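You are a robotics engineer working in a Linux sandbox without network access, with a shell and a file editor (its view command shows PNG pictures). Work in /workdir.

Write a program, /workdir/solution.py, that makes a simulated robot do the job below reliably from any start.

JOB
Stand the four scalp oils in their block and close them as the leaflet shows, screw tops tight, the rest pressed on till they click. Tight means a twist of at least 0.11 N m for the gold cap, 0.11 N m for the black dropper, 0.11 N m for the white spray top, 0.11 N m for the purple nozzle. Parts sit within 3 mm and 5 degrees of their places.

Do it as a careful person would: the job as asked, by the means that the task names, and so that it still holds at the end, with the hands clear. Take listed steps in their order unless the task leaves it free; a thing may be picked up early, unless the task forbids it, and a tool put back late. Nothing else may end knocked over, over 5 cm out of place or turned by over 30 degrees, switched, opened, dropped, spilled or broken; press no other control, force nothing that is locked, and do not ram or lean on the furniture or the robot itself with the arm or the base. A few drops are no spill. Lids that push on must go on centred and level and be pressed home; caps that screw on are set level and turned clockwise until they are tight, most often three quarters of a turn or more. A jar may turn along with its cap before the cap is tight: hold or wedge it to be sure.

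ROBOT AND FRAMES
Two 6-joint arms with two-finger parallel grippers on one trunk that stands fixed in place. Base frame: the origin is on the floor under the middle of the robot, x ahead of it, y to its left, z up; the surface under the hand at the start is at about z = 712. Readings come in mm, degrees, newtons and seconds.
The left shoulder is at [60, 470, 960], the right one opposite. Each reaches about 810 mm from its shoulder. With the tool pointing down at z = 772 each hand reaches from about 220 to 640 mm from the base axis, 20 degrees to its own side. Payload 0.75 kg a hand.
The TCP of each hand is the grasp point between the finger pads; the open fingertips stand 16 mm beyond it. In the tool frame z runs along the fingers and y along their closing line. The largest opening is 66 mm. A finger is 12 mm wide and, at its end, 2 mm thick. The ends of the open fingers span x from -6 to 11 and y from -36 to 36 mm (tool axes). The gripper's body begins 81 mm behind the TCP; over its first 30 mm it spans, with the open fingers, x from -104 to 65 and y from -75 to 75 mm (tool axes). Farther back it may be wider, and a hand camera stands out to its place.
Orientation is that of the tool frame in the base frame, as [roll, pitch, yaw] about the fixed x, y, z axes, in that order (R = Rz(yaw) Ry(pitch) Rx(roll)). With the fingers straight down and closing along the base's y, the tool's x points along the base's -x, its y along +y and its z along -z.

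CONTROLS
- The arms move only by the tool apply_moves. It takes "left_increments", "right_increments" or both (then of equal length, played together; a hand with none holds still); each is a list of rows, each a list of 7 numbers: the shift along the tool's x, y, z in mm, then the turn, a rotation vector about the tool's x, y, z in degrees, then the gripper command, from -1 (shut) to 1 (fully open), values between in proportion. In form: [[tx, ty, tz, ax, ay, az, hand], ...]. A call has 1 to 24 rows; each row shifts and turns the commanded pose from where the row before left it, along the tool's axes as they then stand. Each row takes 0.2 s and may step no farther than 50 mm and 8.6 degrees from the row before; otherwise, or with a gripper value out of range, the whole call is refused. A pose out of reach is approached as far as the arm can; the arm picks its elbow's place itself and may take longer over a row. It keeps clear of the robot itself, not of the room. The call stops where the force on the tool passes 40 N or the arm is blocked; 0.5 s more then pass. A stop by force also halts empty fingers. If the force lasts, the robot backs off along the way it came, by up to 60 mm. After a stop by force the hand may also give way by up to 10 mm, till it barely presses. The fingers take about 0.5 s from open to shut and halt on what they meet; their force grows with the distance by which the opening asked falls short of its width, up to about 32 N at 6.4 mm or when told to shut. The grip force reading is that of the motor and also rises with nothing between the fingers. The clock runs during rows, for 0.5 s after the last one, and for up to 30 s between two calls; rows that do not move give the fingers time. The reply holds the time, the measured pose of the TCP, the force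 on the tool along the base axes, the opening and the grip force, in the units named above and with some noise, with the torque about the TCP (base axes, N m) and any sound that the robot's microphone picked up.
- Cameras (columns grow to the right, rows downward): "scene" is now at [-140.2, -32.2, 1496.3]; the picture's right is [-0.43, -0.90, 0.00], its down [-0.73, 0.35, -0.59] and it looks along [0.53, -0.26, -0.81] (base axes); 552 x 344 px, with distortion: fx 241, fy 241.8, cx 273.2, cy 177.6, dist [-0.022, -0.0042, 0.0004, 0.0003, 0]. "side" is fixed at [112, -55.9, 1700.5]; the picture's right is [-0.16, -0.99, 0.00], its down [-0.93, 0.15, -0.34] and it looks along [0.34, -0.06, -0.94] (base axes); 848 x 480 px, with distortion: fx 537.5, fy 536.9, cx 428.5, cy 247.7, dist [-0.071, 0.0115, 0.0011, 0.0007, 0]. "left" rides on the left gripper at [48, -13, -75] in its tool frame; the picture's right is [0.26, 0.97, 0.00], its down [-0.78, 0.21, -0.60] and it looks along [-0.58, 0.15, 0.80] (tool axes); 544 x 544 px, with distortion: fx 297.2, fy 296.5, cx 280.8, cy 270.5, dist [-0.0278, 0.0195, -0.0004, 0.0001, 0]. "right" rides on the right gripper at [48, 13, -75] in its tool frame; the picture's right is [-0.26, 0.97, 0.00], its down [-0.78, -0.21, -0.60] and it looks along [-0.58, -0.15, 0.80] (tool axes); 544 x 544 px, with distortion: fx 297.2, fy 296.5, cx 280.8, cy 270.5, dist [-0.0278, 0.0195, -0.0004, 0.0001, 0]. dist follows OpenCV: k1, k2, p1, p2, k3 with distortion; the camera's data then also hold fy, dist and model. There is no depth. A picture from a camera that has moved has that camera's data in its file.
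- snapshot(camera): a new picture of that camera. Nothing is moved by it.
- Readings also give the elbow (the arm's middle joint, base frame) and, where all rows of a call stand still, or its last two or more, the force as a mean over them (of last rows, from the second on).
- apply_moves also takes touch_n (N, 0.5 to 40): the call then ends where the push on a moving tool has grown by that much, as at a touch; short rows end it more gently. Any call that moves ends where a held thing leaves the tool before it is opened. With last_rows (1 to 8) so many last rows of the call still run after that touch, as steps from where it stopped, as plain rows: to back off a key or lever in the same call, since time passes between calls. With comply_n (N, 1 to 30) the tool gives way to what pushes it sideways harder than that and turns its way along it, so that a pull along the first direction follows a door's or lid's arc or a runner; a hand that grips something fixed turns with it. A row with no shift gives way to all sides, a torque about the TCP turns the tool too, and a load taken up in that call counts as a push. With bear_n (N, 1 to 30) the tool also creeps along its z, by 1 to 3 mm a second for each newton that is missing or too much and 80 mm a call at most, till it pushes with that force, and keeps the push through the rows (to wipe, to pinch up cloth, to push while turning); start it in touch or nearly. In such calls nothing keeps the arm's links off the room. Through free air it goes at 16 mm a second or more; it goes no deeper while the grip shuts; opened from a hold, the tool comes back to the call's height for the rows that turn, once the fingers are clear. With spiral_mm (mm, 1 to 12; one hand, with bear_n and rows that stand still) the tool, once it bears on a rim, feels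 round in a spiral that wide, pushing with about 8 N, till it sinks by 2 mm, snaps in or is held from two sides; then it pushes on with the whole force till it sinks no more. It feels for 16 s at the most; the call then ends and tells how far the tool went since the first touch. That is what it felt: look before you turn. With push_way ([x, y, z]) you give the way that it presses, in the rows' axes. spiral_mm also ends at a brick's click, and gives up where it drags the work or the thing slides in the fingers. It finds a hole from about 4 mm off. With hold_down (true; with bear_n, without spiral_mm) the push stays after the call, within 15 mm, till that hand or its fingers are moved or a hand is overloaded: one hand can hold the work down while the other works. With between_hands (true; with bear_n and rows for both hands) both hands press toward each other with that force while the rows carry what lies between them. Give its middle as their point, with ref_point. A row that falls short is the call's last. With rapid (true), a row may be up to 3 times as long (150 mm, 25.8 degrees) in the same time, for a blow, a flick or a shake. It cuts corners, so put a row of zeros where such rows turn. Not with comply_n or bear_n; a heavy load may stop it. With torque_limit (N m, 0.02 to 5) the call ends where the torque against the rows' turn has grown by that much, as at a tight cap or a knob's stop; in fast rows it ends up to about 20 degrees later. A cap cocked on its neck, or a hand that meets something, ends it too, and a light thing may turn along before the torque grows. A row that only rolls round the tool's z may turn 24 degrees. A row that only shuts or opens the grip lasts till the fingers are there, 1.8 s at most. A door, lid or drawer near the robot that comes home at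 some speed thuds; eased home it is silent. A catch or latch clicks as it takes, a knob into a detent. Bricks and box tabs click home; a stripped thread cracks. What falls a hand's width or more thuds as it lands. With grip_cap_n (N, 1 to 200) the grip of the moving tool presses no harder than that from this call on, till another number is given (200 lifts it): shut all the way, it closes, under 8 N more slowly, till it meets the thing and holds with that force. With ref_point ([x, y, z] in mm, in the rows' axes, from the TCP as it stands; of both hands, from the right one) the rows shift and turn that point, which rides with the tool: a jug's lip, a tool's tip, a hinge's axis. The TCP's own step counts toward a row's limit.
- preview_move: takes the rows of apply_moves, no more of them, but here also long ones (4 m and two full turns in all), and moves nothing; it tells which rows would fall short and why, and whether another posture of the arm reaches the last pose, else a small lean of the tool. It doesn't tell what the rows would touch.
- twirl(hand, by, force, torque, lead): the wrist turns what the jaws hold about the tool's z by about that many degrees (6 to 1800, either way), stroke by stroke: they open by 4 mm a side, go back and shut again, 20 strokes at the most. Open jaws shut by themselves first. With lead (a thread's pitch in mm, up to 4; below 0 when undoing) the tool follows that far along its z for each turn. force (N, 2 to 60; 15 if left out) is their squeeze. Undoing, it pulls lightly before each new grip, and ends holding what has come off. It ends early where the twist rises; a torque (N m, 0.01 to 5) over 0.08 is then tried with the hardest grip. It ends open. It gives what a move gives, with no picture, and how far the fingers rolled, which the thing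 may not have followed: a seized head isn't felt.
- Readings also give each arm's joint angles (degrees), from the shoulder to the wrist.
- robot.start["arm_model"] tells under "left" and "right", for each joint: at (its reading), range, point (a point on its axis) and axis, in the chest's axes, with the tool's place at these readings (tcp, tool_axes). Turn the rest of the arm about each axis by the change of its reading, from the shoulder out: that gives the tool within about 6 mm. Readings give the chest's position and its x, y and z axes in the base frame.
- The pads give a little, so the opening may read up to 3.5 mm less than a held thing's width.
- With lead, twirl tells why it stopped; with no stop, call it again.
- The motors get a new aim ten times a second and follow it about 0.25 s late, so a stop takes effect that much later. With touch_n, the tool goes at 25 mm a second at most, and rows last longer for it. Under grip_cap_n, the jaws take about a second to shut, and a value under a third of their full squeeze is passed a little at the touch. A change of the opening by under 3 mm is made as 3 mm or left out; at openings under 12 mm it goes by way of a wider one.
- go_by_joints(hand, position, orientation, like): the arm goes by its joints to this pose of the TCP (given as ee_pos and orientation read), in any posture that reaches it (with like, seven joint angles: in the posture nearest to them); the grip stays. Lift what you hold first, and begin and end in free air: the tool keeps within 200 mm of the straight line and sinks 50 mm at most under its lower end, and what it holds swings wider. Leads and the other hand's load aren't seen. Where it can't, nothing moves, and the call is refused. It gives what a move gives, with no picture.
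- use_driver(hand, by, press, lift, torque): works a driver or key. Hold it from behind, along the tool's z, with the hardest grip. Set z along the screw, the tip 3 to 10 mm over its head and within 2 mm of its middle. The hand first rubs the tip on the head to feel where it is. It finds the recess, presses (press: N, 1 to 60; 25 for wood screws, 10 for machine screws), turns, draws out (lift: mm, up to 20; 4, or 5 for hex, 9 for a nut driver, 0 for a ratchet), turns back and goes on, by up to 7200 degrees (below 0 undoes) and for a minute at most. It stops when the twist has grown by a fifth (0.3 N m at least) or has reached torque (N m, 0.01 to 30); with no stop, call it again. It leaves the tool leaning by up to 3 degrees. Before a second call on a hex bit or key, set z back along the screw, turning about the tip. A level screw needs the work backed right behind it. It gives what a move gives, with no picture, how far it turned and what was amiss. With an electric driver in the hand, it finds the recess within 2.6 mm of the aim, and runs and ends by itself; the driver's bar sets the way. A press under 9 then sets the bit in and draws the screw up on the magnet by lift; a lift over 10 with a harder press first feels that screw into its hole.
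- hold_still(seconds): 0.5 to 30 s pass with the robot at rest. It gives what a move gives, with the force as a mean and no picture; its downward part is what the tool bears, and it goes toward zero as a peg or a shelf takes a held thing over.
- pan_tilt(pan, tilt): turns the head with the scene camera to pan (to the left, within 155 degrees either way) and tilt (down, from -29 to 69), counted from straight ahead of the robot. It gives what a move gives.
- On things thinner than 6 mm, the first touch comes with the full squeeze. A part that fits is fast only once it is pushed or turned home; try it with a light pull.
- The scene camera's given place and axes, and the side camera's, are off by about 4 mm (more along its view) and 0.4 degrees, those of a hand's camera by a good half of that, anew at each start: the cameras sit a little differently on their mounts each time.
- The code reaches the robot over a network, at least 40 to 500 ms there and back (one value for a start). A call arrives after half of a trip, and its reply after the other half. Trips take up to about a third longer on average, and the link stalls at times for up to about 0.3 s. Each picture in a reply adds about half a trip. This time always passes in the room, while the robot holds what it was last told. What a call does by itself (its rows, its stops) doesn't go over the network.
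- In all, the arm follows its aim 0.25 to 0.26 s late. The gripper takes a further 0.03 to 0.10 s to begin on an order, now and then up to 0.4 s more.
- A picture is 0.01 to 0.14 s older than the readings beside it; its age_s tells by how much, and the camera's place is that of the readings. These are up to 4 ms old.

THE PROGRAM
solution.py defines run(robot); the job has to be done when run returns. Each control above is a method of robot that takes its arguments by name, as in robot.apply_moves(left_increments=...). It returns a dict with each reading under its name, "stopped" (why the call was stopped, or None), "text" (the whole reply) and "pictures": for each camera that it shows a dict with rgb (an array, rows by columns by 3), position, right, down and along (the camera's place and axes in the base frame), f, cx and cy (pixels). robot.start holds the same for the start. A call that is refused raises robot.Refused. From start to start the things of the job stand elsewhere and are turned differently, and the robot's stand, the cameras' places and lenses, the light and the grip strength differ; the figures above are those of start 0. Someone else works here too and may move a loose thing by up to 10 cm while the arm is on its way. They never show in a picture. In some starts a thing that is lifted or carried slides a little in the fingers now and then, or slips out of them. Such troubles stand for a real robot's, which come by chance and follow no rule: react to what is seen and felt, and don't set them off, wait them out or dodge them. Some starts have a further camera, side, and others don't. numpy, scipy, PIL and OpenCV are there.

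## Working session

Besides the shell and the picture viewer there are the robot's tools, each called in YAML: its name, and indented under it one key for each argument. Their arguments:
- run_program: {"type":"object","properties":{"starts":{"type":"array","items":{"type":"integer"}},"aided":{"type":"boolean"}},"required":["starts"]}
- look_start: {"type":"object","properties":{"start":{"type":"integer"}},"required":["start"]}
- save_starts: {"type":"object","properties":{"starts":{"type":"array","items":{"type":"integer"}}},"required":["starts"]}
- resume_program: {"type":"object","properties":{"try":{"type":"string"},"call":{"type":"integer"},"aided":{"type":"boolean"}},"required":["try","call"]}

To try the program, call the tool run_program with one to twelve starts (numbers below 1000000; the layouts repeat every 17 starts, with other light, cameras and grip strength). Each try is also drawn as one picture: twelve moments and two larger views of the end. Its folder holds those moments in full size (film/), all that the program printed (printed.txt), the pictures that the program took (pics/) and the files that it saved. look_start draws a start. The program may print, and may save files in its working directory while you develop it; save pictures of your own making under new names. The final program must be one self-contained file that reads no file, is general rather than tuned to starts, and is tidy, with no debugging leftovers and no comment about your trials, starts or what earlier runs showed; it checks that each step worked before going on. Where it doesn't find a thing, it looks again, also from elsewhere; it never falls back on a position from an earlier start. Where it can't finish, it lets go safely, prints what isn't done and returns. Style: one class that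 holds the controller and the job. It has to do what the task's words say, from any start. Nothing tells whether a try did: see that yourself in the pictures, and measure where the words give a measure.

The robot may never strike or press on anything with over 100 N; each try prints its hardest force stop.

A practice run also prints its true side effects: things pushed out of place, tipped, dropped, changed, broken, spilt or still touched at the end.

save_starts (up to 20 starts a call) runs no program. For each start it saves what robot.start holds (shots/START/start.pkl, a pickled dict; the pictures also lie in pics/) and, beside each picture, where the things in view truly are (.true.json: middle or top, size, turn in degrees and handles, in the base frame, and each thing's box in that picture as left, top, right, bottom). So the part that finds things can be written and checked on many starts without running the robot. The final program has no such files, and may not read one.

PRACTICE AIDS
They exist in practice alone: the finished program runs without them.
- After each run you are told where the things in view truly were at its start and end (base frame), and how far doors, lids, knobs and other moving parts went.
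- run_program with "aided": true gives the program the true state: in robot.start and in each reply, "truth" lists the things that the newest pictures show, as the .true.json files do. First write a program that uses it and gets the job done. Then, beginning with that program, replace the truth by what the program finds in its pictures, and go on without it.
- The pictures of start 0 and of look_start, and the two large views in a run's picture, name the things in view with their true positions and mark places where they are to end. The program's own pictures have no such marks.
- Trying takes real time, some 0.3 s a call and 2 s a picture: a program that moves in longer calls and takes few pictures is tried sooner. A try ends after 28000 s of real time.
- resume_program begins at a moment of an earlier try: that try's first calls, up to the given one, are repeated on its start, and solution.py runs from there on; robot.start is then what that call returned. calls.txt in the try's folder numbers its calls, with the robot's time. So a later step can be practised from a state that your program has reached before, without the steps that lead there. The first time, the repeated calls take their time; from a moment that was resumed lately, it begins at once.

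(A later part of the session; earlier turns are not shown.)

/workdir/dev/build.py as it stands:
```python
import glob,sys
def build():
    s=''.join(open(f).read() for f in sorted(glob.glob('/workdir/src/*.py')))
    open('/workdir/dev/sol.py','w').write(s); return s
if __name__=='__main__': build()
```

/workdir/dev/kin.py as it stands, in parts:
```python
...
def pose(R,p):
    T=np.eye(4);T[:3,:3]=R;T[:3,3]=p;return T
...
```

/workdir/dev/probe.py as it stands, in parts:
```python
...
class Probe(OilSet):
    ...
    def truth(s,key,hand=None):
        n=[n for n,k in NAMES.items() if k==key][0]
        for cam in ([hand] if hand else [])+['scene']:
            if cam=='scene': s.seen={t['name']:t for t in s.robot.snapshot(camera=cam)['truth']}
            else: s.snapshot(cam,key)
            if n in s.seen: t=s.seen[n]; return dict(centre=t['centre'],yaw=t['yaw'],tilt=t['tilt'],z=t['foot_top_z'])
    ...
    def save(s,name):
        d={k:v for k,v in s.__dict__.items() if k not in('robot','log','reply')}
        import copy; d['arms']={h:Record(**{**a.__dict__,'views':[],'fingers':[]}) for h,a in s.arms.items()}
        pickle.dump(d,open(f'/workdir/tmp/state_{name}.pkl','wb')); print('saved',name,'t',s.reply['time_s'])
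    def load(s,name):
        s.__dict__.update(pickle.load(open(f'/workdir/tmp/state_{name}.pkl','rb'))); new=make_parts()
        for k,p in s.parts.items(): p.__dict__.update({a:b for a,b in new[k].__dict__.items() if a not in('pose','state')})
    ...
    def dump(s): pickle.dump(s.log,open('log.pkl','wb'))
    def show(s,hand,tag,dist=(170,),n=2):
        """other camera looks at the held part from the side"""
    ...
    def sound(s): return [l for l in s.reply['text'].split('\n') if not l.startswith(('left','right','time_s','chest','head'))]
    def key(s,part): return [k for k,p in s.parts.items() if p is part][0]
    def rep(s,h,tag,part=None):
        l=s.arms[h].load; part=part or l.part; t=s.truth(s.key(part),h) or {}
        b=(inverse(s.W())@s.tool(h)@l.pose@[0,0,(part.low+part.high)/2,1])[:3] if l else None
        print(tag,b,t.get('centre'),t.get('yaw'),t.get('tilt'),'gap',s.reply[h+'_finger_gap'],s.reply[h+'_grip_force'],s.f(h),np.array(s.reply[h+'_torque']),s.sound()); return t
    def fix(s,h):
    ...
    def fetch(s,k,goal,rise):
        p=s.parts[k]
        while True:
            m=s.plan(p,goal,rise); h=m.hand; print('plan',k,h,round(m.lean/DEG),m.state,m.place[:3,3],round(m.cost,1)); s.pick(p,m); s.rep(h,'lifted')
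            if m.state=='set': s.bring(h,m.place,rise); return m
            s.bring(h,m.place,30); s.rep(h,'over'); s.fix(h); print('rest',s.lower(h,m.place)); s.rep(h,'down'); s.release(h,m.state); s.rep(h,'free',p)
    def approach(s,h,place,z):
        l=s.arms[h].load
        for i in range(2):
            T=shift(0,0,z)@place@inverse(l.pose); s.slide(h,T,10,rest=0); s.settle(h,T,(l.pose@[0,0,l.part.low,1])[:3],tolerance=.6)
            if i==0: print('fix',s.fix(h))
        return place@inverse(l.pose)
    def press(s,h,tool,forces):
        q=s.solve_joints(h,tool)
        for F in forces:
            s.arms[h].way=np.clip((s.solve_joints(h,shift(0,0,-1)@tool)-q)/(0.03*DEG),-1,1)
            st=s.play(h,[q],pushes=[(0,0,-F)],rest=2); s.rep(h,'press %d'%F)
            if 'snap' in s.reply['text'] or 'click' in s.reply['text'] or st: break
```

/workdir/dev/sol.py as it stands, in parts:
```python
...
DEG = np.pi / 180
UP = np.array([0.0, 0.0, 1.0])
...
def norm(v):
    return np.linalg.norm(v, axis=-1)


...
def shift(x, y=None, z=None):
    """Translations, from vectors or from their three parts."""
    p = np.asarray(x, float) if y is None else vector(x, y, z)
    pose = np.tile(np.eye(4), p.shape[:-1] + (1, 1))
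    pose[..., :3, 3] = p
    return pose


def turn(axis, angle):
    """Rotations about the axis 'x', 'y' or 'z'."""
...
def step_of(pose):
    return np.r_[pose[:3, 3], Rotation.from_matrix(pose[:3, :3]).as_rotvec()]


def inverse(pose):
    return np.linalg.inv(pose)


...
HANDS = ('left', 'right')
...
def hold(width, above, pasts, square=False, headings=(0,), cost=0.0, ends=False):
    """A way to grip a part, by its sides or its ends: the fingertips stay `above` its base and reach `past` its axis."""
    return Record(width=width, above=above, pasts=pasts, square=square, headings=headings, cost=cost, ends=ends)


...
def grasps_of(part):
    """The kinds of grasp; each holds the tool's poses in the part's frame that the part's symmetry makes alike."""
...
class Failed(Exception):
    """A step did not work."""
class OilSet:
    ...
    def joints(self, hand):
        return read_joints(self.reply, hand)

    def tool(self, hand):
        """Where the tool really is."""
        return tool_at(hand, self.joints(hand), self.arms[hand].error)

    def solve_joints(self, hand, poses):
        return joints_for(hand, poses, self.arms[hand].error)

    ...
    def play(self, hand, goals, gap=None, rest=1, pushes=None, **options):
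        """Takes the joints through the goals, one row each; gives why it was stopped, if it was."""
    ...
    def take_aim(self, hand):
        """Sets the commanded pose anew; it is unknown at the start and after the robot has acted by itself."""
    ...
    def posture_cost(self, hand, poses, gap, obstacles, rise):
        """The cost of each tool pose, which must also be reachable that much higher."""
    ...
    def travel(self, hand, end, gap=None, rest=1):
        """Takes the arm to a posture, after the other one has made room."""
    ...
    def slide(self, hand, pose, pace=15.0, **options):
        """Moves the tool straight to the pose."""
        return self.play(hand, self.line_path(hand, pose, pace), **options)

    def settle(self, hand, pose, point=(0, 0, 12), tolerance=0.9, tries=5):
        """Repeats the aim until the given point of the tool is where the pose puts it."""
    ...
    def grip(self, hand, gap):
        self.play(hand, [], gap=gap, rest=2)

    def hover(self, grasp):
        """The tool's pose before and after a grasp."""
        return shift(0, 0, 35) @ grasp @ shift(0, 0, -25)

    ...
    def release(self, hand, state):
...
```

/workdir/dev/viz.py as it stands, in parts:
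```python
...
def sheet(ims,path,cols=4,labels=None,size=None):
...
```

View /workdir/tmp/a.png

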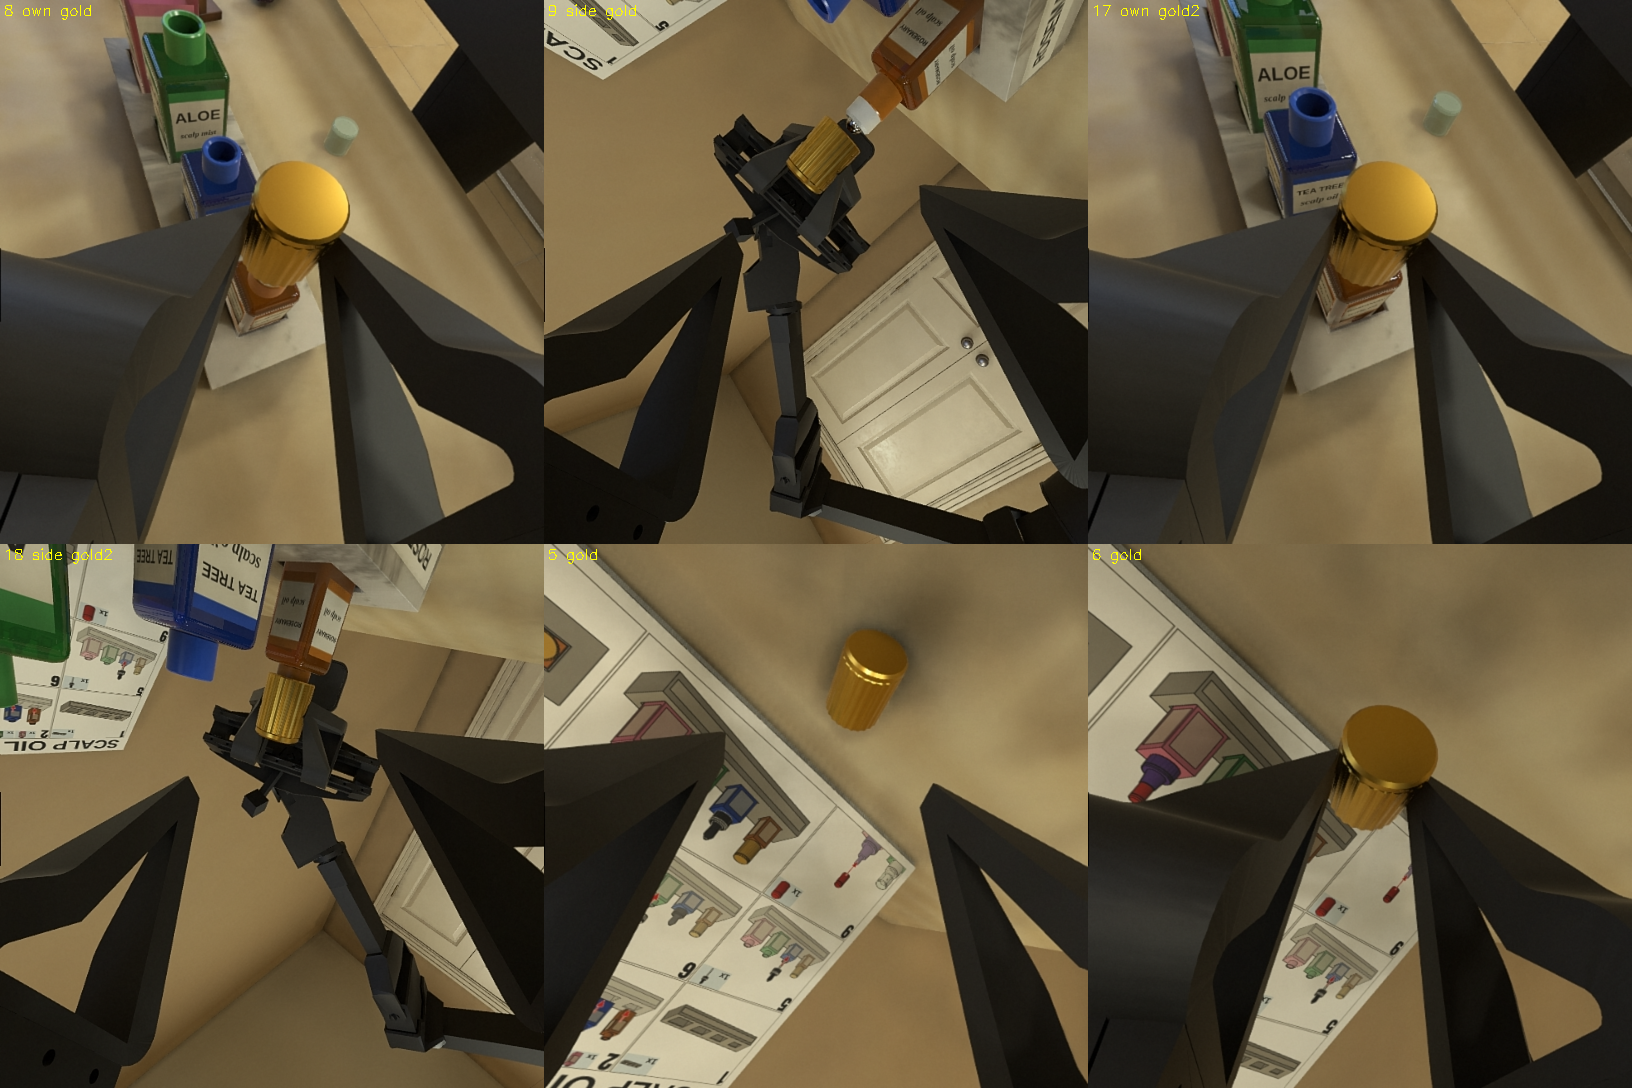

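resume_program:
  try: "016_start5"
  call: 240
  aided: true

```text
start 5: the program ran to its end; ended at 537 s after 108 calls; force stops 0; side effects: oils roll cap is still touched; picture: runs/017_start5/film.png
truly, at the start (base frame, mm): brown square bottle middle [444.0, 304.0, 752.0], turned 31.0 degrees; blue square bottle middle [570.0, 216.0, 752.0], turned 146.0 degrees; green square bottle middle [618.0, 338.0, 760.0], turned -14.0 degrees; pink square bottle middle [317.0, 157.0, 762.0], turned -107.0 degrees; roller ball plug middle [409.0, -142.0, 795.0], turned 13.0 degrees; gold cap middle [590.0, 107.0, 724.0], turned -65.0 degrees; black dropper middle [422.0, -196.0, 787.0], turned 13.0 degrees; white spray top middle [435.0, -249.0, 776.0], turned 13.0 degrees; clear spray cover middle [313.0, 62.0, 724.0], turned 140.0 degrees; purple nozzle middle [290.0, -161.0, 723.0], turned -65.0 degrees; red tip cap middle [530.0, -261.0, 719.0], turned 71.0 degrees; dropper stand middle [422.0, -196.0, 752.0], turned -77.0 degrees; marble bottle block middle [446.0, 90.0, 729.0], turned -90.0 degrees; brass leg middle [296.0, -400.0, 765.0], turned 0.0 degrees; brass leg middle [296.0, -450.0, 765.0], turned 0.0 degrees
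truly, at the end (base frame, mm): brown square bottle middle [447.0, 186.0, 760.0], turned -3.0 degrees; blue square bottle middle [447.0, 124.0, 760.0], turned -90.0 degrees; green square bottle middle [446.0, 61.0, 768.0], turned 0.0 degrees; pink square bottle middle [445.0, -5.0, 770.0], turned 90.0 degrees; roller ball plug middle [447.0, 187.0, 804.0], turned -47.0 degrees; gold cap middle [447.0, 187.0, 803.0], turned 131.0 degrees; black dropper middle [422.0, -195.0, 787.0], turned 14.0 degrees; white spray top middle [435.0, -248.0, 776.0], turned 14.0 degrees; clear spray cover middle [313.0, 62.0, 724.0], turned 140.0 degrees; purple nozzle middle [290.0, -161.0, 723.0], turned -65.0 degrees; red tip cap middle [530.0, -261.0, 719.0], turned 71.0 degrees; marble bottle block middle [446.0, 90.0, 729.0], turned -90.0 degrees; brass leg middle [296.0, -500.0, 765.0], turned 0.0 degrees; brass leg middle [296.0, -450.0, 765.0], turned 0.0 degrees; brass leg middle [296.0, -550.0, 765.0], turned 0.0 degrees; brass leg middle [296.0, -400.0, 765.0], turned 0.0 degrees
] -106.0 2 [-0.06, 0.19, 0.06] 13.4 []
0 15 15.3 [447.0, 184.0, 809.0] -121.0 1 [-0.24, -0.1, -0.01] 12.9 []
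0 30 30.4 [447.0, 184.0, 810.0] -137.0 1 [-0.16, 0.1, 0.06] 13.1 []
0 45 45.1 [447.0, 185.0, 810.0] -151.0 1 [-0.04, 0.27, 0.05] 13.0 []
0 60 60.5 [447.0, 185.0, 810.0] -167.0 1 [-0.08, 0.19, 0.09] 12.5 []
1 -45 -45.0 [450.0, 184.0, 807.0] -179.0 3 [0.01, 0.08, 0.01] 19.4 []
1 -30 -30.1 [450.0, 184.0, 807.0] 166.0 3 [-0.04, 0.04, 0.03] 20.4 []
1 -15 -15.0 [449.0, 184.0, 807.0] 151.0 2 [0.02, 0.11, 0.02] 19.6 []
1 0 0.1 [448.0, 185.0, 807.0] 137.0 2 [0.02, 0.02, 0.04] 19.0 []
1 15 15.3 [448.0, 185.0, 808.0] 122.0 2 [-0.17, -0.05, -0.01] 14.5 []
1 30 30.0 [449.0, 185.0, 808.0] 108.0 2 [-0.02, 0.08, 0.03] 14.4 []
1 45 45.0 [448.0, 185.0, 808.0] 94.0 1 [-0.06, 0.08, 0.05] 14.1 []
1 60 60.4 [449.0, 185.0, 808.0] 79.0 2 [-0.06, 0.1, 0.05] 13.6 []
2 -45 -45.2 [449.0, 184.0, 806.0] 64.0 3 [-0.01, 0.06, 0.06] 22.0 []
2 -30 -29.9 [449.0, 184.0, 806.0] 49.0 3 [0.03, 0.08, 0.04] 22.3 []
2 -15 -15.1 [448.0, 184.0, 806.0] 34.0 2 [0.04, 0.12, 0.03] 21.2 []
2 0 -0.1 [448.0, 185.0, 806.0] 19.0 2 [0.14, 0.21, 0.06] 21.0 []
2 15 14.7 [448.0, 185.0, 806.0] 4.0 2 [-0.22, -0.04, 0.08] 20.9 []
2 30 30.0 [448.0, 185.0, 807.0] -11.0 1 [-0.12, 0.05, 0.02] 21.1 []
2 45 45.2 [447.0, 185.0, 807.0] -26.0 1 [0.07, 0.21, 0.01] 21.1 []
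2 60 60.0 [447.0, 184.0, 806.0] -41.0 2 [-0.05, 0.33, 0.08] 21.0 []
3 -45 -45.1 [450.0, 185.0, 805.0] -56.0 3 [-0.12, -0.09, 0.04] 20.1 []
3 -30 -30.1 [450.0, 184.0, 805.0] -72.0 3 [0.05, 0.15, 0.06] 19.3 []
3 -15 -15.1 [450.0, 185.0, 805.0] -87.0 3 [-0.2, -0.06, 0.06] 19.2 []
3 0 0.0 [449.0, 184.0, 805.0] -103.0 3 [0.05, 0.16, 0.02] 14.1 []
3 15 15.1 [449.0, 184.0, 805.0] -118.0 3 [-0.16, -0.04, 0.0] 14.5 []
3 30 30.0 [449.0, 184.0, 805.0] -133.0 2 [-0.24, -0.01, 0.05] 13.3 []
3 45 45.0 [449.0, 184.0, 805.0] -149.0 2 [-0.02, 0.19, 0.01] 13.7 []
3 60 60.4 [448.0, 184.0, 805.0] -164.0 2 [-0.03, 0.06, 0.02] 13.6 []
4 -45 -44.9 [450.0, 183.0, 804.0] -179.0 3 [0.02, -0.01, 0.01] 22.5 []
4 -30 -30.3 [449.0, 183.0, 804.0] 166.0 3 [0.06, 0.14, 0.04] 22.3 []
4 -15 -15.6 [449.0, 184.0, 804.0] 152.0 3 [-0.1, 0.09, 0.16] 21.8 []
4 0 -1.2 [449.0, 185.0, 804.0] 140.0 2 [-0.04, 0.02, 0.24] 22.2 []
4 15 13.1 [448.0, 185.0, 804.0] 131.0 1 [-0.12, 0.0, 0.25] 21.1 []
4 30 28.1 [447.0, 186.0, 804.0] 131.0 0 [-0.1, -0.06, 0.33] 22.0 []
4 45 44.3 [447.0, 186.0, 803.0] 131.0 0 [0.06, 0.17, 0.16] 21.1 []
4 60 58.2 [447.0, 187.0, 803.0] 131.0 1 [-0.05, -0.01, 0.36] 21.1 []
```

```bash
cd /workdir && cat > src/p_close.py <<'E'

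    # ------------------------------------------------------------ screwing and pressing

    def plan_strokes(self, part, leans=range(-60, 61, 10)):
        """The hand, the grasp and the angles about the cap's axis for the longest easy stroke."""
        way, obstacles, best = part.holds[0], self.obstacles(part), None
        angles = np.arange(0, -720, -7.5) * DEG
        for hand, grasp in itertools.product(HANDS, grasps_of(part)):
            if grasp.hold is not way or grasp.cost > 0 or round(grasp.lean / DEG) not in leans:
                continue
            poses = part.pose @ turn('z', angles) @ grasp.poses[0]
            q = self.solve_joints(hand, poses)
            costs = self.posture_cost(hand, poses, way.width + 10, obstacles, 30)
            costs[1:][np.abs(np.diff(q, axis=0)).max(1) > 25 * DEG] = np.inf
            for count in (5, 7, 9, 13, 17, 25):
                windows = np.lib.stride_tricks.sliding_window_view(costs, count).max(1)
                score = windows.min() + 25 / (count - 1) + 3 * abs(grasp.lean)
                if best is None or score < best.score:
                    first = windows.argmin()
                    best = Record(score=score, hand=hand, hold=way, lean=grasp.lean, grasp=grasp.poses[0],
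                                  angles=angles[first:first + count])
        if not np.isfinite(best.score):
            raise Failed(f'no way was found to turn the {part.name}')
        return best

    def twist(self, hand, axis):
        """The torque that is read about the vertical through the axis point."""
        lever = (self.tool(hand)[:3, 3] - axis) / 1000
        return (self.reply[hand + '_torque'] + np.cross(lever, self.reply[hand + '_ft_force']))[2]
E
python3 dev/build.py; grep " 53[67].[0-9] " runs/017_start5/calls.txt
cat > solution.py <<'E'
import sys; sys.path.insert(0,'/workdir/dev')
from probe import *
def run(robot):
    s=Probe(robot); s.load('goldheld'); P=s.parts; p=P['gold']; h='left'
    try:
        s.take_aim(h); T=s.tool(h); s.grip(h,36); s.slide(h,T@turn('z',-60*DEG),16); s.grip(h,0)
        for a in (-45,-30,-15):
            s.slide(h,T@turn('z',a*DEG),16); t=s.truth('gold',h); print(a,t['yaw'],s.reply[h+'_torque'],s.reply[h+'_grip_force'],s.sound())
        s.release(h,'set'); p.pose=P['brown'].pose@shift(0,0,67); s.rep(h,'gold',p)
        m=s.fetch('dropper',P['blue'].pose@shift(0,0,71),72); h=m.hand; T=s.approach(h,m.place,70); s.show(h,'dropper'); p=P['dropper']
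        for z in (55,30,14,8,4,0,-4):
            s.slide(h,shift(0,0,z)@T,5); s.rep(h,z)
        s.release(h,'set'); s.rep(h,'dropper',p); p.pose=P['blue'].pose@shift(0,0,71); s.save('dropper')
        m=s.plan_strokes(p,(-30,30)); h=m.hand; print(h,m.lean/DEG,m.angles[[0,-1]]/DEG,m.score)
        poses=p.pose@turn('z',m.angles)@m.grasp; Q=s.solve_joints(h,poses); print(Q[[0,-1]]/DEG)
        s.travel(h,s.solve_joints(h,s.hover(poses[0])),gap=36); s.slide(h,poses[0],10)
        for i in range(9):
            s.grip(h,18); out=[]
            for part in np.array_split(np.arange(1,len(Q)),3):
                s.play(h,Q[part],pushes=[(0,0,-3)]*len(part)); out.append(s.twist(h,p.pose[:3,3]))
            t=s.truth('dropper',h); print(i,np.array(out),t['centre'],t['yaw'],t['tilt'],s.reply[h+'_finger_gap'],s.reply[h+'_grip_force'],s.sound())
            s.grip(h,36); s.play(h,Q[-2::-1])
    finally: s.dump()
E
```

```text
347 536.2 s apply_moves
348 536.5 s snapshot
```

resume_program:
  try: "017_start5"
  call: 347
  aided: true

```text
start 5: the program ran to its end; ended at 749 s after 129 calls; force stops 0; side effects: none; picture: runs/018_start5/film.png
truly, at the start (base frame, mm): brown square bottle middle [444.0, 304.0, 752.0], turned 31.0 degrees; blue square bottle middle [570.0, 216.0, 752.0], turned 146.0 degrees; green square bottle middle [618.0, 338.0, 760.0], turned -14.0 degrees; pink square bottle middle [317.0, 157.0, 762.0], turned -107.0 degrees; roller ball plug middle [409.0, -142.0, 795.0], turned 13.0 degrees; gold cap middle [590.0, 107.0, 724.0], turned -65.0 degrees; black dropper middle [422.0, -196.0, 787.0], turned 13.0 degrees; white spray top middle [435.0, -249.0, 776.0], turned 13.0 degrees; clear spray cover middle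 [313.0, 62.0, 724.0], turned 140.0 degrees; purple nozzle middle [290.0, -161.0, 723.0], turned -65.0 degrees; red tip cap middle [530.0, -261.0, 719.0], turned 71.0 degrees; dropper stand middle [422.0, -196.0, 752.0], turned -77.0 degrees; marble bottle block middle [446.0, 90.0, 729.0], turned -90.0 degrees; brass leg middle [296.0, -400.0, 765.0], turned 0.0 degrees; brass leg middle [296.0, -450.0, 765.0], turned 0.0 degrees
truly, at the end (base frame, mm): brown square bottle middle [446.0, 187.0, 760.0], turned 0.0 degrees; blue square bottle middle [446.0, 124.0, 760.0], turned -90.0 degrees; green square bottle middle [446.0, 61.0, 768.0], turned 0.0 degrees; pink square bottle middle [446.0, -5.0, 770.0], turned 90.0 degrees; gold cap middle [446.0, 187.0, 803.0], turned 134.0 degrees; black dropper middle [446.0, 124.0, 782.0], turned -45.0 degrees; white spray top middle [434.0, -248.0, 776.0], turned 14.0 degrees; clear spray cover middle [313.0, 62.0, 724.0], turned 140.0 degrees; purple nozzle middle [290.0, -161.0, 723.0], turned -65.0 degrees; red tip cap middle [530.0, -261.0, 719.0], turned 71.0 degrees; marble bottle block middle [446.0, 90.0, 729.0], turned -90.0 degrees; brass leg middle [296.0, -500.0, 765.0], turned 0.0 degrees; brass leg middle [296.0, -450.0, 765.0], turned 0.0 degrees; brass leg middle [296.0, -550.0, 765.0], turned 0.0 degrees; brass leg middle [296.0, -400.0, 765.0], turned 0.0 degrees; leg block middle [296.0, -475.0, 722.0], turned -90.0 degrees
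-45 132.0 [-0.02, 0.09, 0.25] 22.6 []
-30 131.0 [0.08, 0.13, 0.35] 23.2 []
-15 131.0 [-0.05, 0.0, 0.18] 22.9 []
gold None [447.0, 186.0, 803.0] 132.0 0 gap 38.5 0.1 [-0.1 -1.  -3. ] [-0.13 -0.09  0.  ] []
plan dropper right 45 set [447.54 124.73 791.  ] 7.5
lifted [ 421.68 -194.72  856.99] [421.0, -195.0, 859.0] 13.0 1 gap 25.2 22.4 [-0.4 -0.4 -3.4] [ 0.08 -0.04  0.12] []
fix [-1.3   0.31  0.79]
55 [445.92 123.85 841.35] [446.0, 124.0, 842.0] 136.0 0 gap 25.2 23.0 [0.6 1.6 0.8] [-0.08  0.11 -0.09] []
30 [446.46 123.78 816.04] [447.0, 124.0, 816.0] 135.0 1 gap 25.2 23.2 [1.3 1.6 1.8] [-0.13  0.08 -0.07] []
14 [446.71 123.45 800.26] [447.0, 123.0, 800.0] 135.0 1 gap 25.2 22.8 [0.3 1.1 1.4] [-0.12  0.07 -0.07] []
8 [446.84 122.49 794.03] [447.0, 122.0, 795.0] 135.0 1 gap 25.2 22.8 [-0.6 -1.4  2.3] [-0.08  0.06 -0.05] []
4 [445.96 122.45 787.59] [446.0, 122.0, 788.0] 135.0 1 gap 25.2 22.1 [-4.2 -8.   1.7] [ 0.04 -0.04  0.  ] []
0 [446.14 124.38 786.92] [447.0, 124.0, 788.0] 136.0 1 gap 25.2 22.5 [-3.1 -6.   1.5] [-0.09  0.04 -0.01] []
-4 [446.51 125.37 785.85] [447.0, 125.0, 786.0] 135.0 0 gap 25.2 22.9 [-4.6 -8.3  5.9] [-0.18  0.16 -0.09] []
dropper None [447.0, 125.0, 786.0] 135.0 0 gap 38.2 0.0 [ 4.5  9.1 -2.3] [ 0.09 -0.05  0.08] []
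saved dropper t 623.1
left 29.999999999999996 [-562.5 -652.5] 4.833101089411866
[[ -52.77   55.     54.29   29.14   87.24 -121.17]
 [ -47.49   31.09  101.27   35.01   23.36  -47.48]]
0 [0.14 0.09 0.09] [447.0, 124.0, 786.0] 46.0 0 24.4 22.2 []
1 [0.17 0.15 0.07] [446.0, 124.0, 785.0] -44.0 1 25.0 22.9 []
2 [0.15 0.08 0.1 ] [446.0, 124.0, 784.0] -132.0 1 24.4 22.7 []
3 [0.12 0.11 0.04] [445.0, 124.0, 784.0] 138.0 1 25.2 22.6 []
4 [0.11 0.13 0.12] [445.0, 124.0, 783.0] 49.0 1 24.7 22.4 []
5 [0.13 0.09 0.19] [445.0, 125.0, 782.0] -40.0 1 25.2 22.5 []
6 [0.3  0.26 0.08] [440.0, 127.0, 785.0] -45.0 8 20.5 9.9 []
7 [ 0.18 -0.02 -0.  ] [442.0, 126.0, 783.0] -45.0 5 17.4 1.3 ['stopped in row 4 (left hand): the held thing left the tool; the commanded pose is now the measured one']
8 [0.2  0.19 0.08] [452.0, 124.0, 783.0] -45.0 6 18.7 0.1 []
```

```bash
cd /workdir && grep " 623.1 " runs/018_start5/calls.txt
cat > solution.py <<'E'
import sys; sys.path.insert(0,'/workdir/dev')
from probe import *
def run(robot):
    s=Probe(robot); s.load('dropper'); P=s.parts; p=P['dropper']
    try:
        m=s.plan_strokes(p,(-40,40)); h=m.hand; print(h,m.lean/DEG,m.angles[[0,-1]]/DEG,m.score)
        poses=p.pose@turn('z',m.angles)@m.grasp; Q=s.solve_joints(h,poses); print(Q[[0,-1]]/DEG)
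        s.travel(h,s.solve_joints(h,s.hover(poses[0])),gap=36); s.slide(h,poses[0],10); n=0
        for i in range(14):
            s.grip(h,18); T0=s.tool(h); a=s.twist(h,p.pose[:3,3])
            st=s.play(h,Q[1:],pushes=[(0,0,-3)]*len(Q[1:]),torque_limit=(.06,.1)[i%2]); 
            t=s.truth('dropper',h); print(i,'%.2f %.2f'%(a,s.twist(h,p.pose[:3,3])),round(step_of(s.tool(h)@inverse(T0))[5]/DEG),t['centre'],t['yaw'],t['tilt'],s.reply[h+'_finger_gap'],s.sound())
            s.grip(h,36); k=norm(Q-s.joints(h)).argmin()
            if st: s.take_aim(h)
            s.play(h,Q[k::-1]); n+=abs(t['yaw']+45)<4 and t['centre'][2]<783.5
            if n>2: break
        s.slide(h,s.hover(poses[0])); p.pose=P['blue'].pose@shift(0,0,67); s.save('dropper2')
    finally: s.dump()
E
```

```text
409 623.1 s apply_moves
```

resume_program:
  try: "018_start5"
  call: 409
  aided: true

```text
start 5: the program ran to its end; ended at 772 s after 80 calls; force stops 0; side effects: none; picture: runs/019_start5/film.png
truly, at the start (base frame, mm): brown square bottle middle [444.0, 304.0, 752.0], turned 31.0 degrees; blue square bottle middle [570.0, 216.0, 752.0], turned 146.0 degrees; green square bottle middle [618.0, 338.0, 760.0], turned -14.0 degrees; pink square bottle middle [317.0, 157.0, 762.0], turned -107.0 degrees; roller ball plug middle [409.0, -142.0, 795.0], turned 13.0 degrees; gold cap middle [590.0, 107.0, 724.0], turned -65.0 degrees; black dropper middle [422.0, -196.0, 787.0], turned 13.0 degrees; white spray top middle [435.0, -249.0, 776.0], turned 13.0 degrees; clear spray cover middle [313.0, 62.0, 724.0], turned 140.0 degrees; purple nozzle middle [290.0, -161.0, 723.0], turned -65.0 degrees; red tip cap middle [530.0, -261.0, 719.0],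 turned 71.0 degrees; dropper stand middle [422.0, -196.0, 752.0], turned -77.0 degrees; marble bottle block middle [446.0, 90.0, 729.0], turned -90.0 degrees; brass leg middle [296.0, -400.0, 765.0], turned 0.0 degrees; brass leg middle [296.0, -450.0, 765.0], turned 0.0 degrees
truly, at the end (base frame, mm): brown square bottle middle [447.0, 186.0, 760.0], turned -3.0 degrees; blue square bottle middle [446.0, 124.0, 760.0], turned -89.0 degrees; green square bottle middle [446.0, 61.0, 768.0], turned 0.0 degrees; pink square bottle middle [445.0, -5.0, 770.0], turned 90.0 degrees; gold cap middle [447.0, 186.0, 803.0], turned 132.0 degrees; black dropper middle [446.0, 124.0, 782.0], turned -43.0 degrees; white spray top middle [434.0, -248.0, 776.0], turned 14.0 degrees; clear spray cover middle [313.0, 62.0, 724.0], turned 140.0 degrees; purple nozzle middle [290.0, -161.0, 723.0], turned -65.0 degrees; red tip cap middle [530.0, -261.0, 719.0], turned 71.0 degrees; marble bottle block middle [446.0, 90.0, 729.0], turned -90.0 degrees; brass leg middle [296.0, -500.0, 765.0], turned 0.0 degrees; brass leg middle [296.0, -450.0, 765.0], turned 0.0 degrees; brass leg middle [296.0, -550.0, 765.0], turned 0.0 degrees; brass leg middle [296.0, -400.0, 765.0], turned 0.0 degrees; leg block middle [296.0, -475.0, 722.0], turned -90.0 degrees
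left 40.0 [-217.5 -277.5] 6.014895525112461
[[ -56.86   53.26   62.01   41.31   82.15 -116.64]
 [ -53.17   32.75  103.47   69.81   30.17  -97.34]]
0 0.10 0.17 -60 [447.0, 124.0, 786.0] 76.0 1 25.0 []
1 -0.12 0.14 -59 [447.0, 124.0, 785.0] 17.0 0 25.0 []
2 -0.14 0.19 -60 [446.0, 124.0, 785.0] -43.0 0 24.7 []
3 -0.10 0.15 -59 [447.0, 124.0, 784.0] -102.0 0 25.0 []
4 -0.09 0.13 -60 [446.0, 124.0, 784.0] -162.0 0 25.0 []
5 -0.14 0.14 -60 [446.0, 124.0, 783.0] 138.0 0 24.7 []
6 -0.00 0.21 -60 [446.0, 125.0, 783.0] 78.0 1 25.2 []
7 -0.01 0.14 -60 [446.0, 124.0, 782.0] 19.0 0 25.0 []
8 -0.11 -0.11 -50 [446.0, 125.0, 784.0] -31.0 0 24.7 ['stopped in row 8 (left hand): the torque grew by the amount asked; the commanded pose is now the measured one']
9 -0.16 -0.10 -17 [446.0, 125.0, 784.0] -40.0 1 24.7 ['stopped in row 3 (left hand): the torque grew by the amount asked; the commanded pose is now the measured one']
10 0.05 -0.28 -6 [446.0, 124.0, 785.0] -42.0 0 25.2 ['stopped in row 3 (left hand): the torque grew by the amount asked; the commanded pose is now the measured one']
11 0.09 -0.11 -26 [446.0, 125.0, 784.0] -46.0 1 24.7 ['stopped in row 5 (left hand): the torque grew by the amount asked; the commanded pose is now the measured one']
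12 -0.09 -0.24 -4 [446.0, 124.0, 785.0] -42.0 1 25.2 ['stopped in row 3 (left hand): the torque grew by the amount asked; the commanded pose is now the measured one']
13 -0.13 -0.27 -6 [446.0, 124.0, 785.0] -42.0 0 25.2 ['stopped in row 3 (left hand): the torque grew by the amount asked; the commanded pose is now the measured one']
saved dropper2 t 771.3
```

```bash
cd /workdir && python3 - <<'E'
s=open('src/p_close.py').read()
s=s[:s.index('    def twist')]+'''    def screw(self, part):
        """Turns the cap clockwise, stroke by stroke, until the twist stops two strokes in a row."""
        move = self.plan_strokes(part)
        hand, width = move.hand, move.hold.width
        poses = part.pose @ turn('z', move.angles) @ move.grasp
        goals = self.solve_joints(hand, poses)
        self.travel(hand, self.solve_joints(hand, self.hover(poses[0])), gap=width + 12)
        self.slide(hand, shift(0, 0, 20) @ poses[0], rest=0)
        self.slide(hand, poses[0], pace=7, rest=0)
        turned, stops = 0.0, 0
        while stops < 2 and turned < 1100 * DEG:
            self.settle(hand, poses[0], tolerance=1.3, tries=2)
            self.grip(hand, width - part.squeeze)
            start = self.tool(hand)
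            stopped = self.play(hand, goals[1:], pushes=[-3 * UP] * len(goals), torque_limit=0.08, rest=0)
            turned += abs(step_of(self.tool(hand) @ inverse(start))[5])
            stops = stops + 1 if stopped and 'torque' in stopped else 0
            self.on_stroke(part, hand, turned, stopped)
            self.grip(hand, width + 10)
            if stopped:
                self.take_aim(hand)
            back = goals[norm(goals - self.joints(hand)).argmin()::-1]
            self.play(hand, back[:1] if stops == 2 else np.r_[back[:-1:2], back[-1:]], rest=0)
        self.slide(hand, self.hover(self.tool(hand)), pace=10)
        return stops == 2, turned
'''
s=s.replace("windows.min() + 25 / (count - 1)","windows.min() + 25 / (count - 1)").replace("(5, 7, 9, 13, 17, 25)","(5, 7, 9, 13, 17, 23)")
open('src/p_close.py','w').write(s)
E
cat >> dev/probe.py <<'E'
    def on_stroke(s,part,hand,turned,stopped):
        t=s.truth(s.key(part),hand); print('  stroke',round(turned/DEG),t['centre'],t['yaw'],t['tilt'],s.reply[hand+'_finger_gap'],(stopped or '')[:50])
E
python3 dev/build.py; grep " 771.3 " runs/019_start5/calls.txt
cat > solution.py <<'E'
import sys; sys.path.insert(0,'/workdir/dev')
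from probe import *
def run(robot):
    s=Probe(robot); s.load('dropper2'); P=s.parts
    try:
        k='spray'; p=P[k]; m=s.fetch(k,P['green'].pose@shift(0,0,87),86); h=m.hand; T=s.approach(h,m.place,82); s.show(h,k)
        s.slide(h,shift(0,0,20)@T,8); s.approach(h,m.place,13)
        for z in (6,0,-4):
            s.slide(h,shift(0,0,z)@T,4); s.rep(h,z)
        s.release(h,'set'); s.rep(h,k,p); p.pose=m.place; print(s.screw(p)); p.pose=P['green'].pose@shift(0,0,83); s.save('spray')
        k='cover'; p=P[k]; m=s.fetch(k,P['spray'].pose@shift(0,0,16),40); h=m.hand; T=s.approach(h,m.place,24); s.show(h,k)
        for z in (14,8,5,2,0):
            s.slide(h,shift(0,0,z)@T,4); s.rep(h,z)
        s.show(h,k); s.press(h,s.tool(h),(6,10,14,18,22,26,30,34)); s.show(h,k); s.release(h,'set'); s.rep(h,k,p); s.save('cover')
    finally: s.dump()
E
```

```text
489 771.3 s apply_moves
```

resume_program:
  try: "019_start5"
  call: 489
  aided: true

```text
start 5: the program ran to its end; ended at 1028 s after 140 calls; force stops 0; side effects: none; picture: runs/020_start5/film.png
truly, at the start (base frame, mm): brown square bottle middle [444.0, 304.0, 752.0], turned 31.0 degrees; blue square bottle middle [570.0, 216.0, 752.0], turned 146.0 degrees; green square bottle middle [618.0, 338.0, 760.0], turned -14.0 degrees; pink square bottle middle [317.0, 157.0, 762.0], turned -107.0 degrees; roller ball plug middle [409.0, -142.0, 795.0], turned 13.0 degrees; gold cap middle [590.0, 107.0, 724.0], turned -65.0 degrees; black dropper middle [422.0, -196.0, 787.0], turned 13.0 degrees; white spray top middle [435.0, -249.0, 776.0], turned 13.0 degrees; clear spray cover middle [313.0, 62.0, 724.0], turned 140.0 degrees; purple nozzle middle [290.0, -161.0, 723.0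], turned -65.0 degrees; red tip cap middle [530.0, -261.0, 719.0], turned 71.0 degrees; dropper stand middle [422.0, -196.0, 752.0], turned -77.0 degrees; marble bottle block middle [446.0, 90.0, 729.0], turned -90.0 degrees; brass leg middle [296.0, -400.0, 765.0], turned 0.0 degrees; brass leg middle [296.0, -450.0, 765.0], turned 0.0 degrees
truly, at the end (base frame, mm): brown square bottle middle [447.0, 186.0, 760.0], turned -3.0 degrees; blue square bottle middle [446.0, 124.0, 760.0], turned -89.0 degrees; green square bottle middle [446.0, 60.0, 768.0], turned 2.0 degrees; pink square bottle middle [445.0, -5.0, 770.0], turned 90.0 degrees; gold cap middle [447.0, 186.0, 803.0], turned 132.0 degrees; black dropper middle [446.0, 124.0, 782.0], turned -43.0 degrees; white spray top middle [446.0, 60.0, 787.0], turned 54.0 degrees; clear spray cover middle [446.0, 60.0, 832.0], turned 106.0 degrees; purple nozzle middle [290.0, -161.0, 723.0], turned -65.0 degrees; red tip cap middle [530.0, -261.0, 719.0], turned 71.0 degrees; marble bottle block middle [446.0, 90.0, 729.0], turned -90.0 degrees; brass leg middle [296.0, -500.0, 765.0], turned 0.0 degrees; brass leg middle [296.0, -450.0, 765.0], turned 0.0 degrees; brass leg middle [296.0, -550.0, 765.0], turned 0.0 degrees; brass leg middle [296.0, -400.0, 765.0], turned 0.0 degrees; leg block middle [296.0, -475.0, 722.0], turned -90.0 degrees
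plan spray right -30 set [447.41  60.73 807.  ] 4.7
lifted [ 435.04 -245.32  859.74] [435.0, -245.0, 861.0] 13.0 1 gap 26.5 22.8 [ 0.9  0.  -3.2] [-0.01 -0.17  0.02] []
fix [-2.58 -1.02  1.53]
fix [-0.04 -0.12 -0.85]
6 [445.72  61.2  795.59] [446.0, 62.0, 796.0] -135.0 1 gap 26.3 22.6 [-0.5 -1.6  1.1] [-0.19  0.06 -0.01] []
0 [446.7   60.83 791.77] [447.0, 61.0, 792.0] -135.0 1 gap 26.3 22.8 [-1.5 -2.3  3.7] [-0.19  0.15 -0.01] []
-4 [447.93  61.65 791.61] [448.0, 61.0, 792.0] -135.0 1 gap 26.3 22.6 [-1.6 -2.7  6.7] [-0.22  0.14 -0.04] []
spray None [446.0, 60.0, 792.0] -135.0 0 gap 40.3 0.2 [ 5.8  8.3 -1.8] [ 0.13 -0.07  0.01] []
  stroke 165 [445.0, 61.0, 791.0] 61.0 0 26.0 
  stroke 329 [446.0, 60.0, 789.0] -104.0 0 26.8 
  stroke 494 [446.0, 60.0, 788.0] 92.0 0 26.5 
  stroke 528 [446.0, 60.0, 788.0] 58.0 0 26.8 stopped in row 6 (left hand): the torque grew by t
  stroke 532 [447.0, 60.0, 787.0] 54.0 0 27.0 stopped in row 3 (left hand): the torque grew by t
(True, np.float64(9.289262718540387))
saved spray t 943.3
plan cover left -5 set [447.41  60.73 819.  ] 4.0
lifted [312.97  61.33 768.72] [313.0, 62.0, 770.0] 141.0 1 gap 23.4 13.3 [ 0.4 -1.2 -3.5] [-0.13 -0.04  0.01] []
fix [ 0.1  -0.21  1.52]
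14 [445.88  60.71 845.69] [446.0, 61.0, 846.0] 106.0 1 gap 23.1 13.4 [ 0.7 -1.1  2.3] [ 0.09  0.05 -0.01] []
8 [446.04  60.55 838.99] [446.0, 61.0, 839.0] 106.0 1 gap 23.1 13.3 [ 0.2 -0.3  2.1] [ 0.13  0.11 -0.01] []
5 [445.97  60.28 835.83] [446.0, 61.0, 837.0] 106.0 1 gap 23.1 13.2 [ 1.2 -1.6  1.5] [ 0.1   0.04 -0.05] []
2 [446.23  59.89 832.76] [446.0, 60.0, 833.0] 106.0 1 gap 23.1 13.5 [ 2.9 -3.4  6. ] [0.15 0.03 0.03] []
0 [446.31  59.82 832.64] [446.0, 60.0, 833.0] 106.0 1 gap 23.1 13.3 [ 0.9 -0.9  6.3] [ 0.12  0.04 -0.01] []
press 6 [446.32  59.71 832.75] [446.0, 60.0, 833.0] 106.0 1 gap 23.1 13.2 [ 4.6  -4.7   3.38] [ 0.03 -0.04  0.  ] []
press 10 [446.09  59.7  832.69] [446.0, 60.0, 833.0] 106.0 1 gap 23.1 12.9 [-1.41  2.24  6.45] [-0.04  0.01 -0.02] []
press 14 [446.43  59.94 831.38] [446.0, 60.0, 832.0] 106.0 0 gap 23.1 13.1 [-0.73  0.96  8.21] [-0.17 -0.12  0.01] ['heard: snap']
cover None [446.0, 60.0, 832.0] 106.0 0 gap 36.1 0.1 [ 0.7 -0.6 -2.7] [-0.1  -0.05 -0.01] []
saved cover t 1027.2
```

```bash
cd /workdir && grep " 1027.2 " runs/020_start5/calls.txt; python3 - <<'E'
import sys; sys.path.insert(0,'dev')
from dv import *
L=pickle.load(open('runs/020_start5/log.pkl','rb'))
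sel=[i for i,l in enumerate(L) if l['tag'].startswith(('own','side'))]
viz.sheet([L[i]['raw']['rgb'] for i in sel],'tmp/a.png',4,[f"{i} {L[i]['tag']}" for i in sel],size=400)
E
cat > solution.py <<'E'
import sys; sys.path.insert(0,'/workdir/dev')
from probe import *
def run(robot):
    s=Probe(robot); s.load('cover'); P=s.parts
    try:
        k='nozzle'; p=P[k]; m=s.fetch(k,P['pink'].pose@shift(0,0,91),35); h=m.hand; T=s.approach(h,m.place,16); s.show(h,k)
        for z in (6,0,-4):
            s.slide(h,shift(0,0,z)@T,4); s.rep(h,z)
        s.release(h,'set'); s.rep(h,k,p); p.pose=m.place; print(s.screw(p)); p.pose=P['pink'].pose@shift(0,0,87); s.save('nozzle')
        k='tip'; p=P[k]; m=s.fetch(k,P['nozzle'].pose@shift(0,0,32),35); h=m.hand; T=s.approach(h,m.place,20); s.show(h,k)
        for z in (13,8,5,2,0):
            s.slide(h,shift(0,0,z)@T,4); s.rep(h,z)
        s.show(h,k); s.press(h,s.tool(h),(6,10,14,18,22,26,30,34)); s.show(h,k); s.release(h,'set'); s.rep(h,k,p); s.save('tip')
    finally: s.dump()
E
```

```text
628 1027.2 s apply_moves
```

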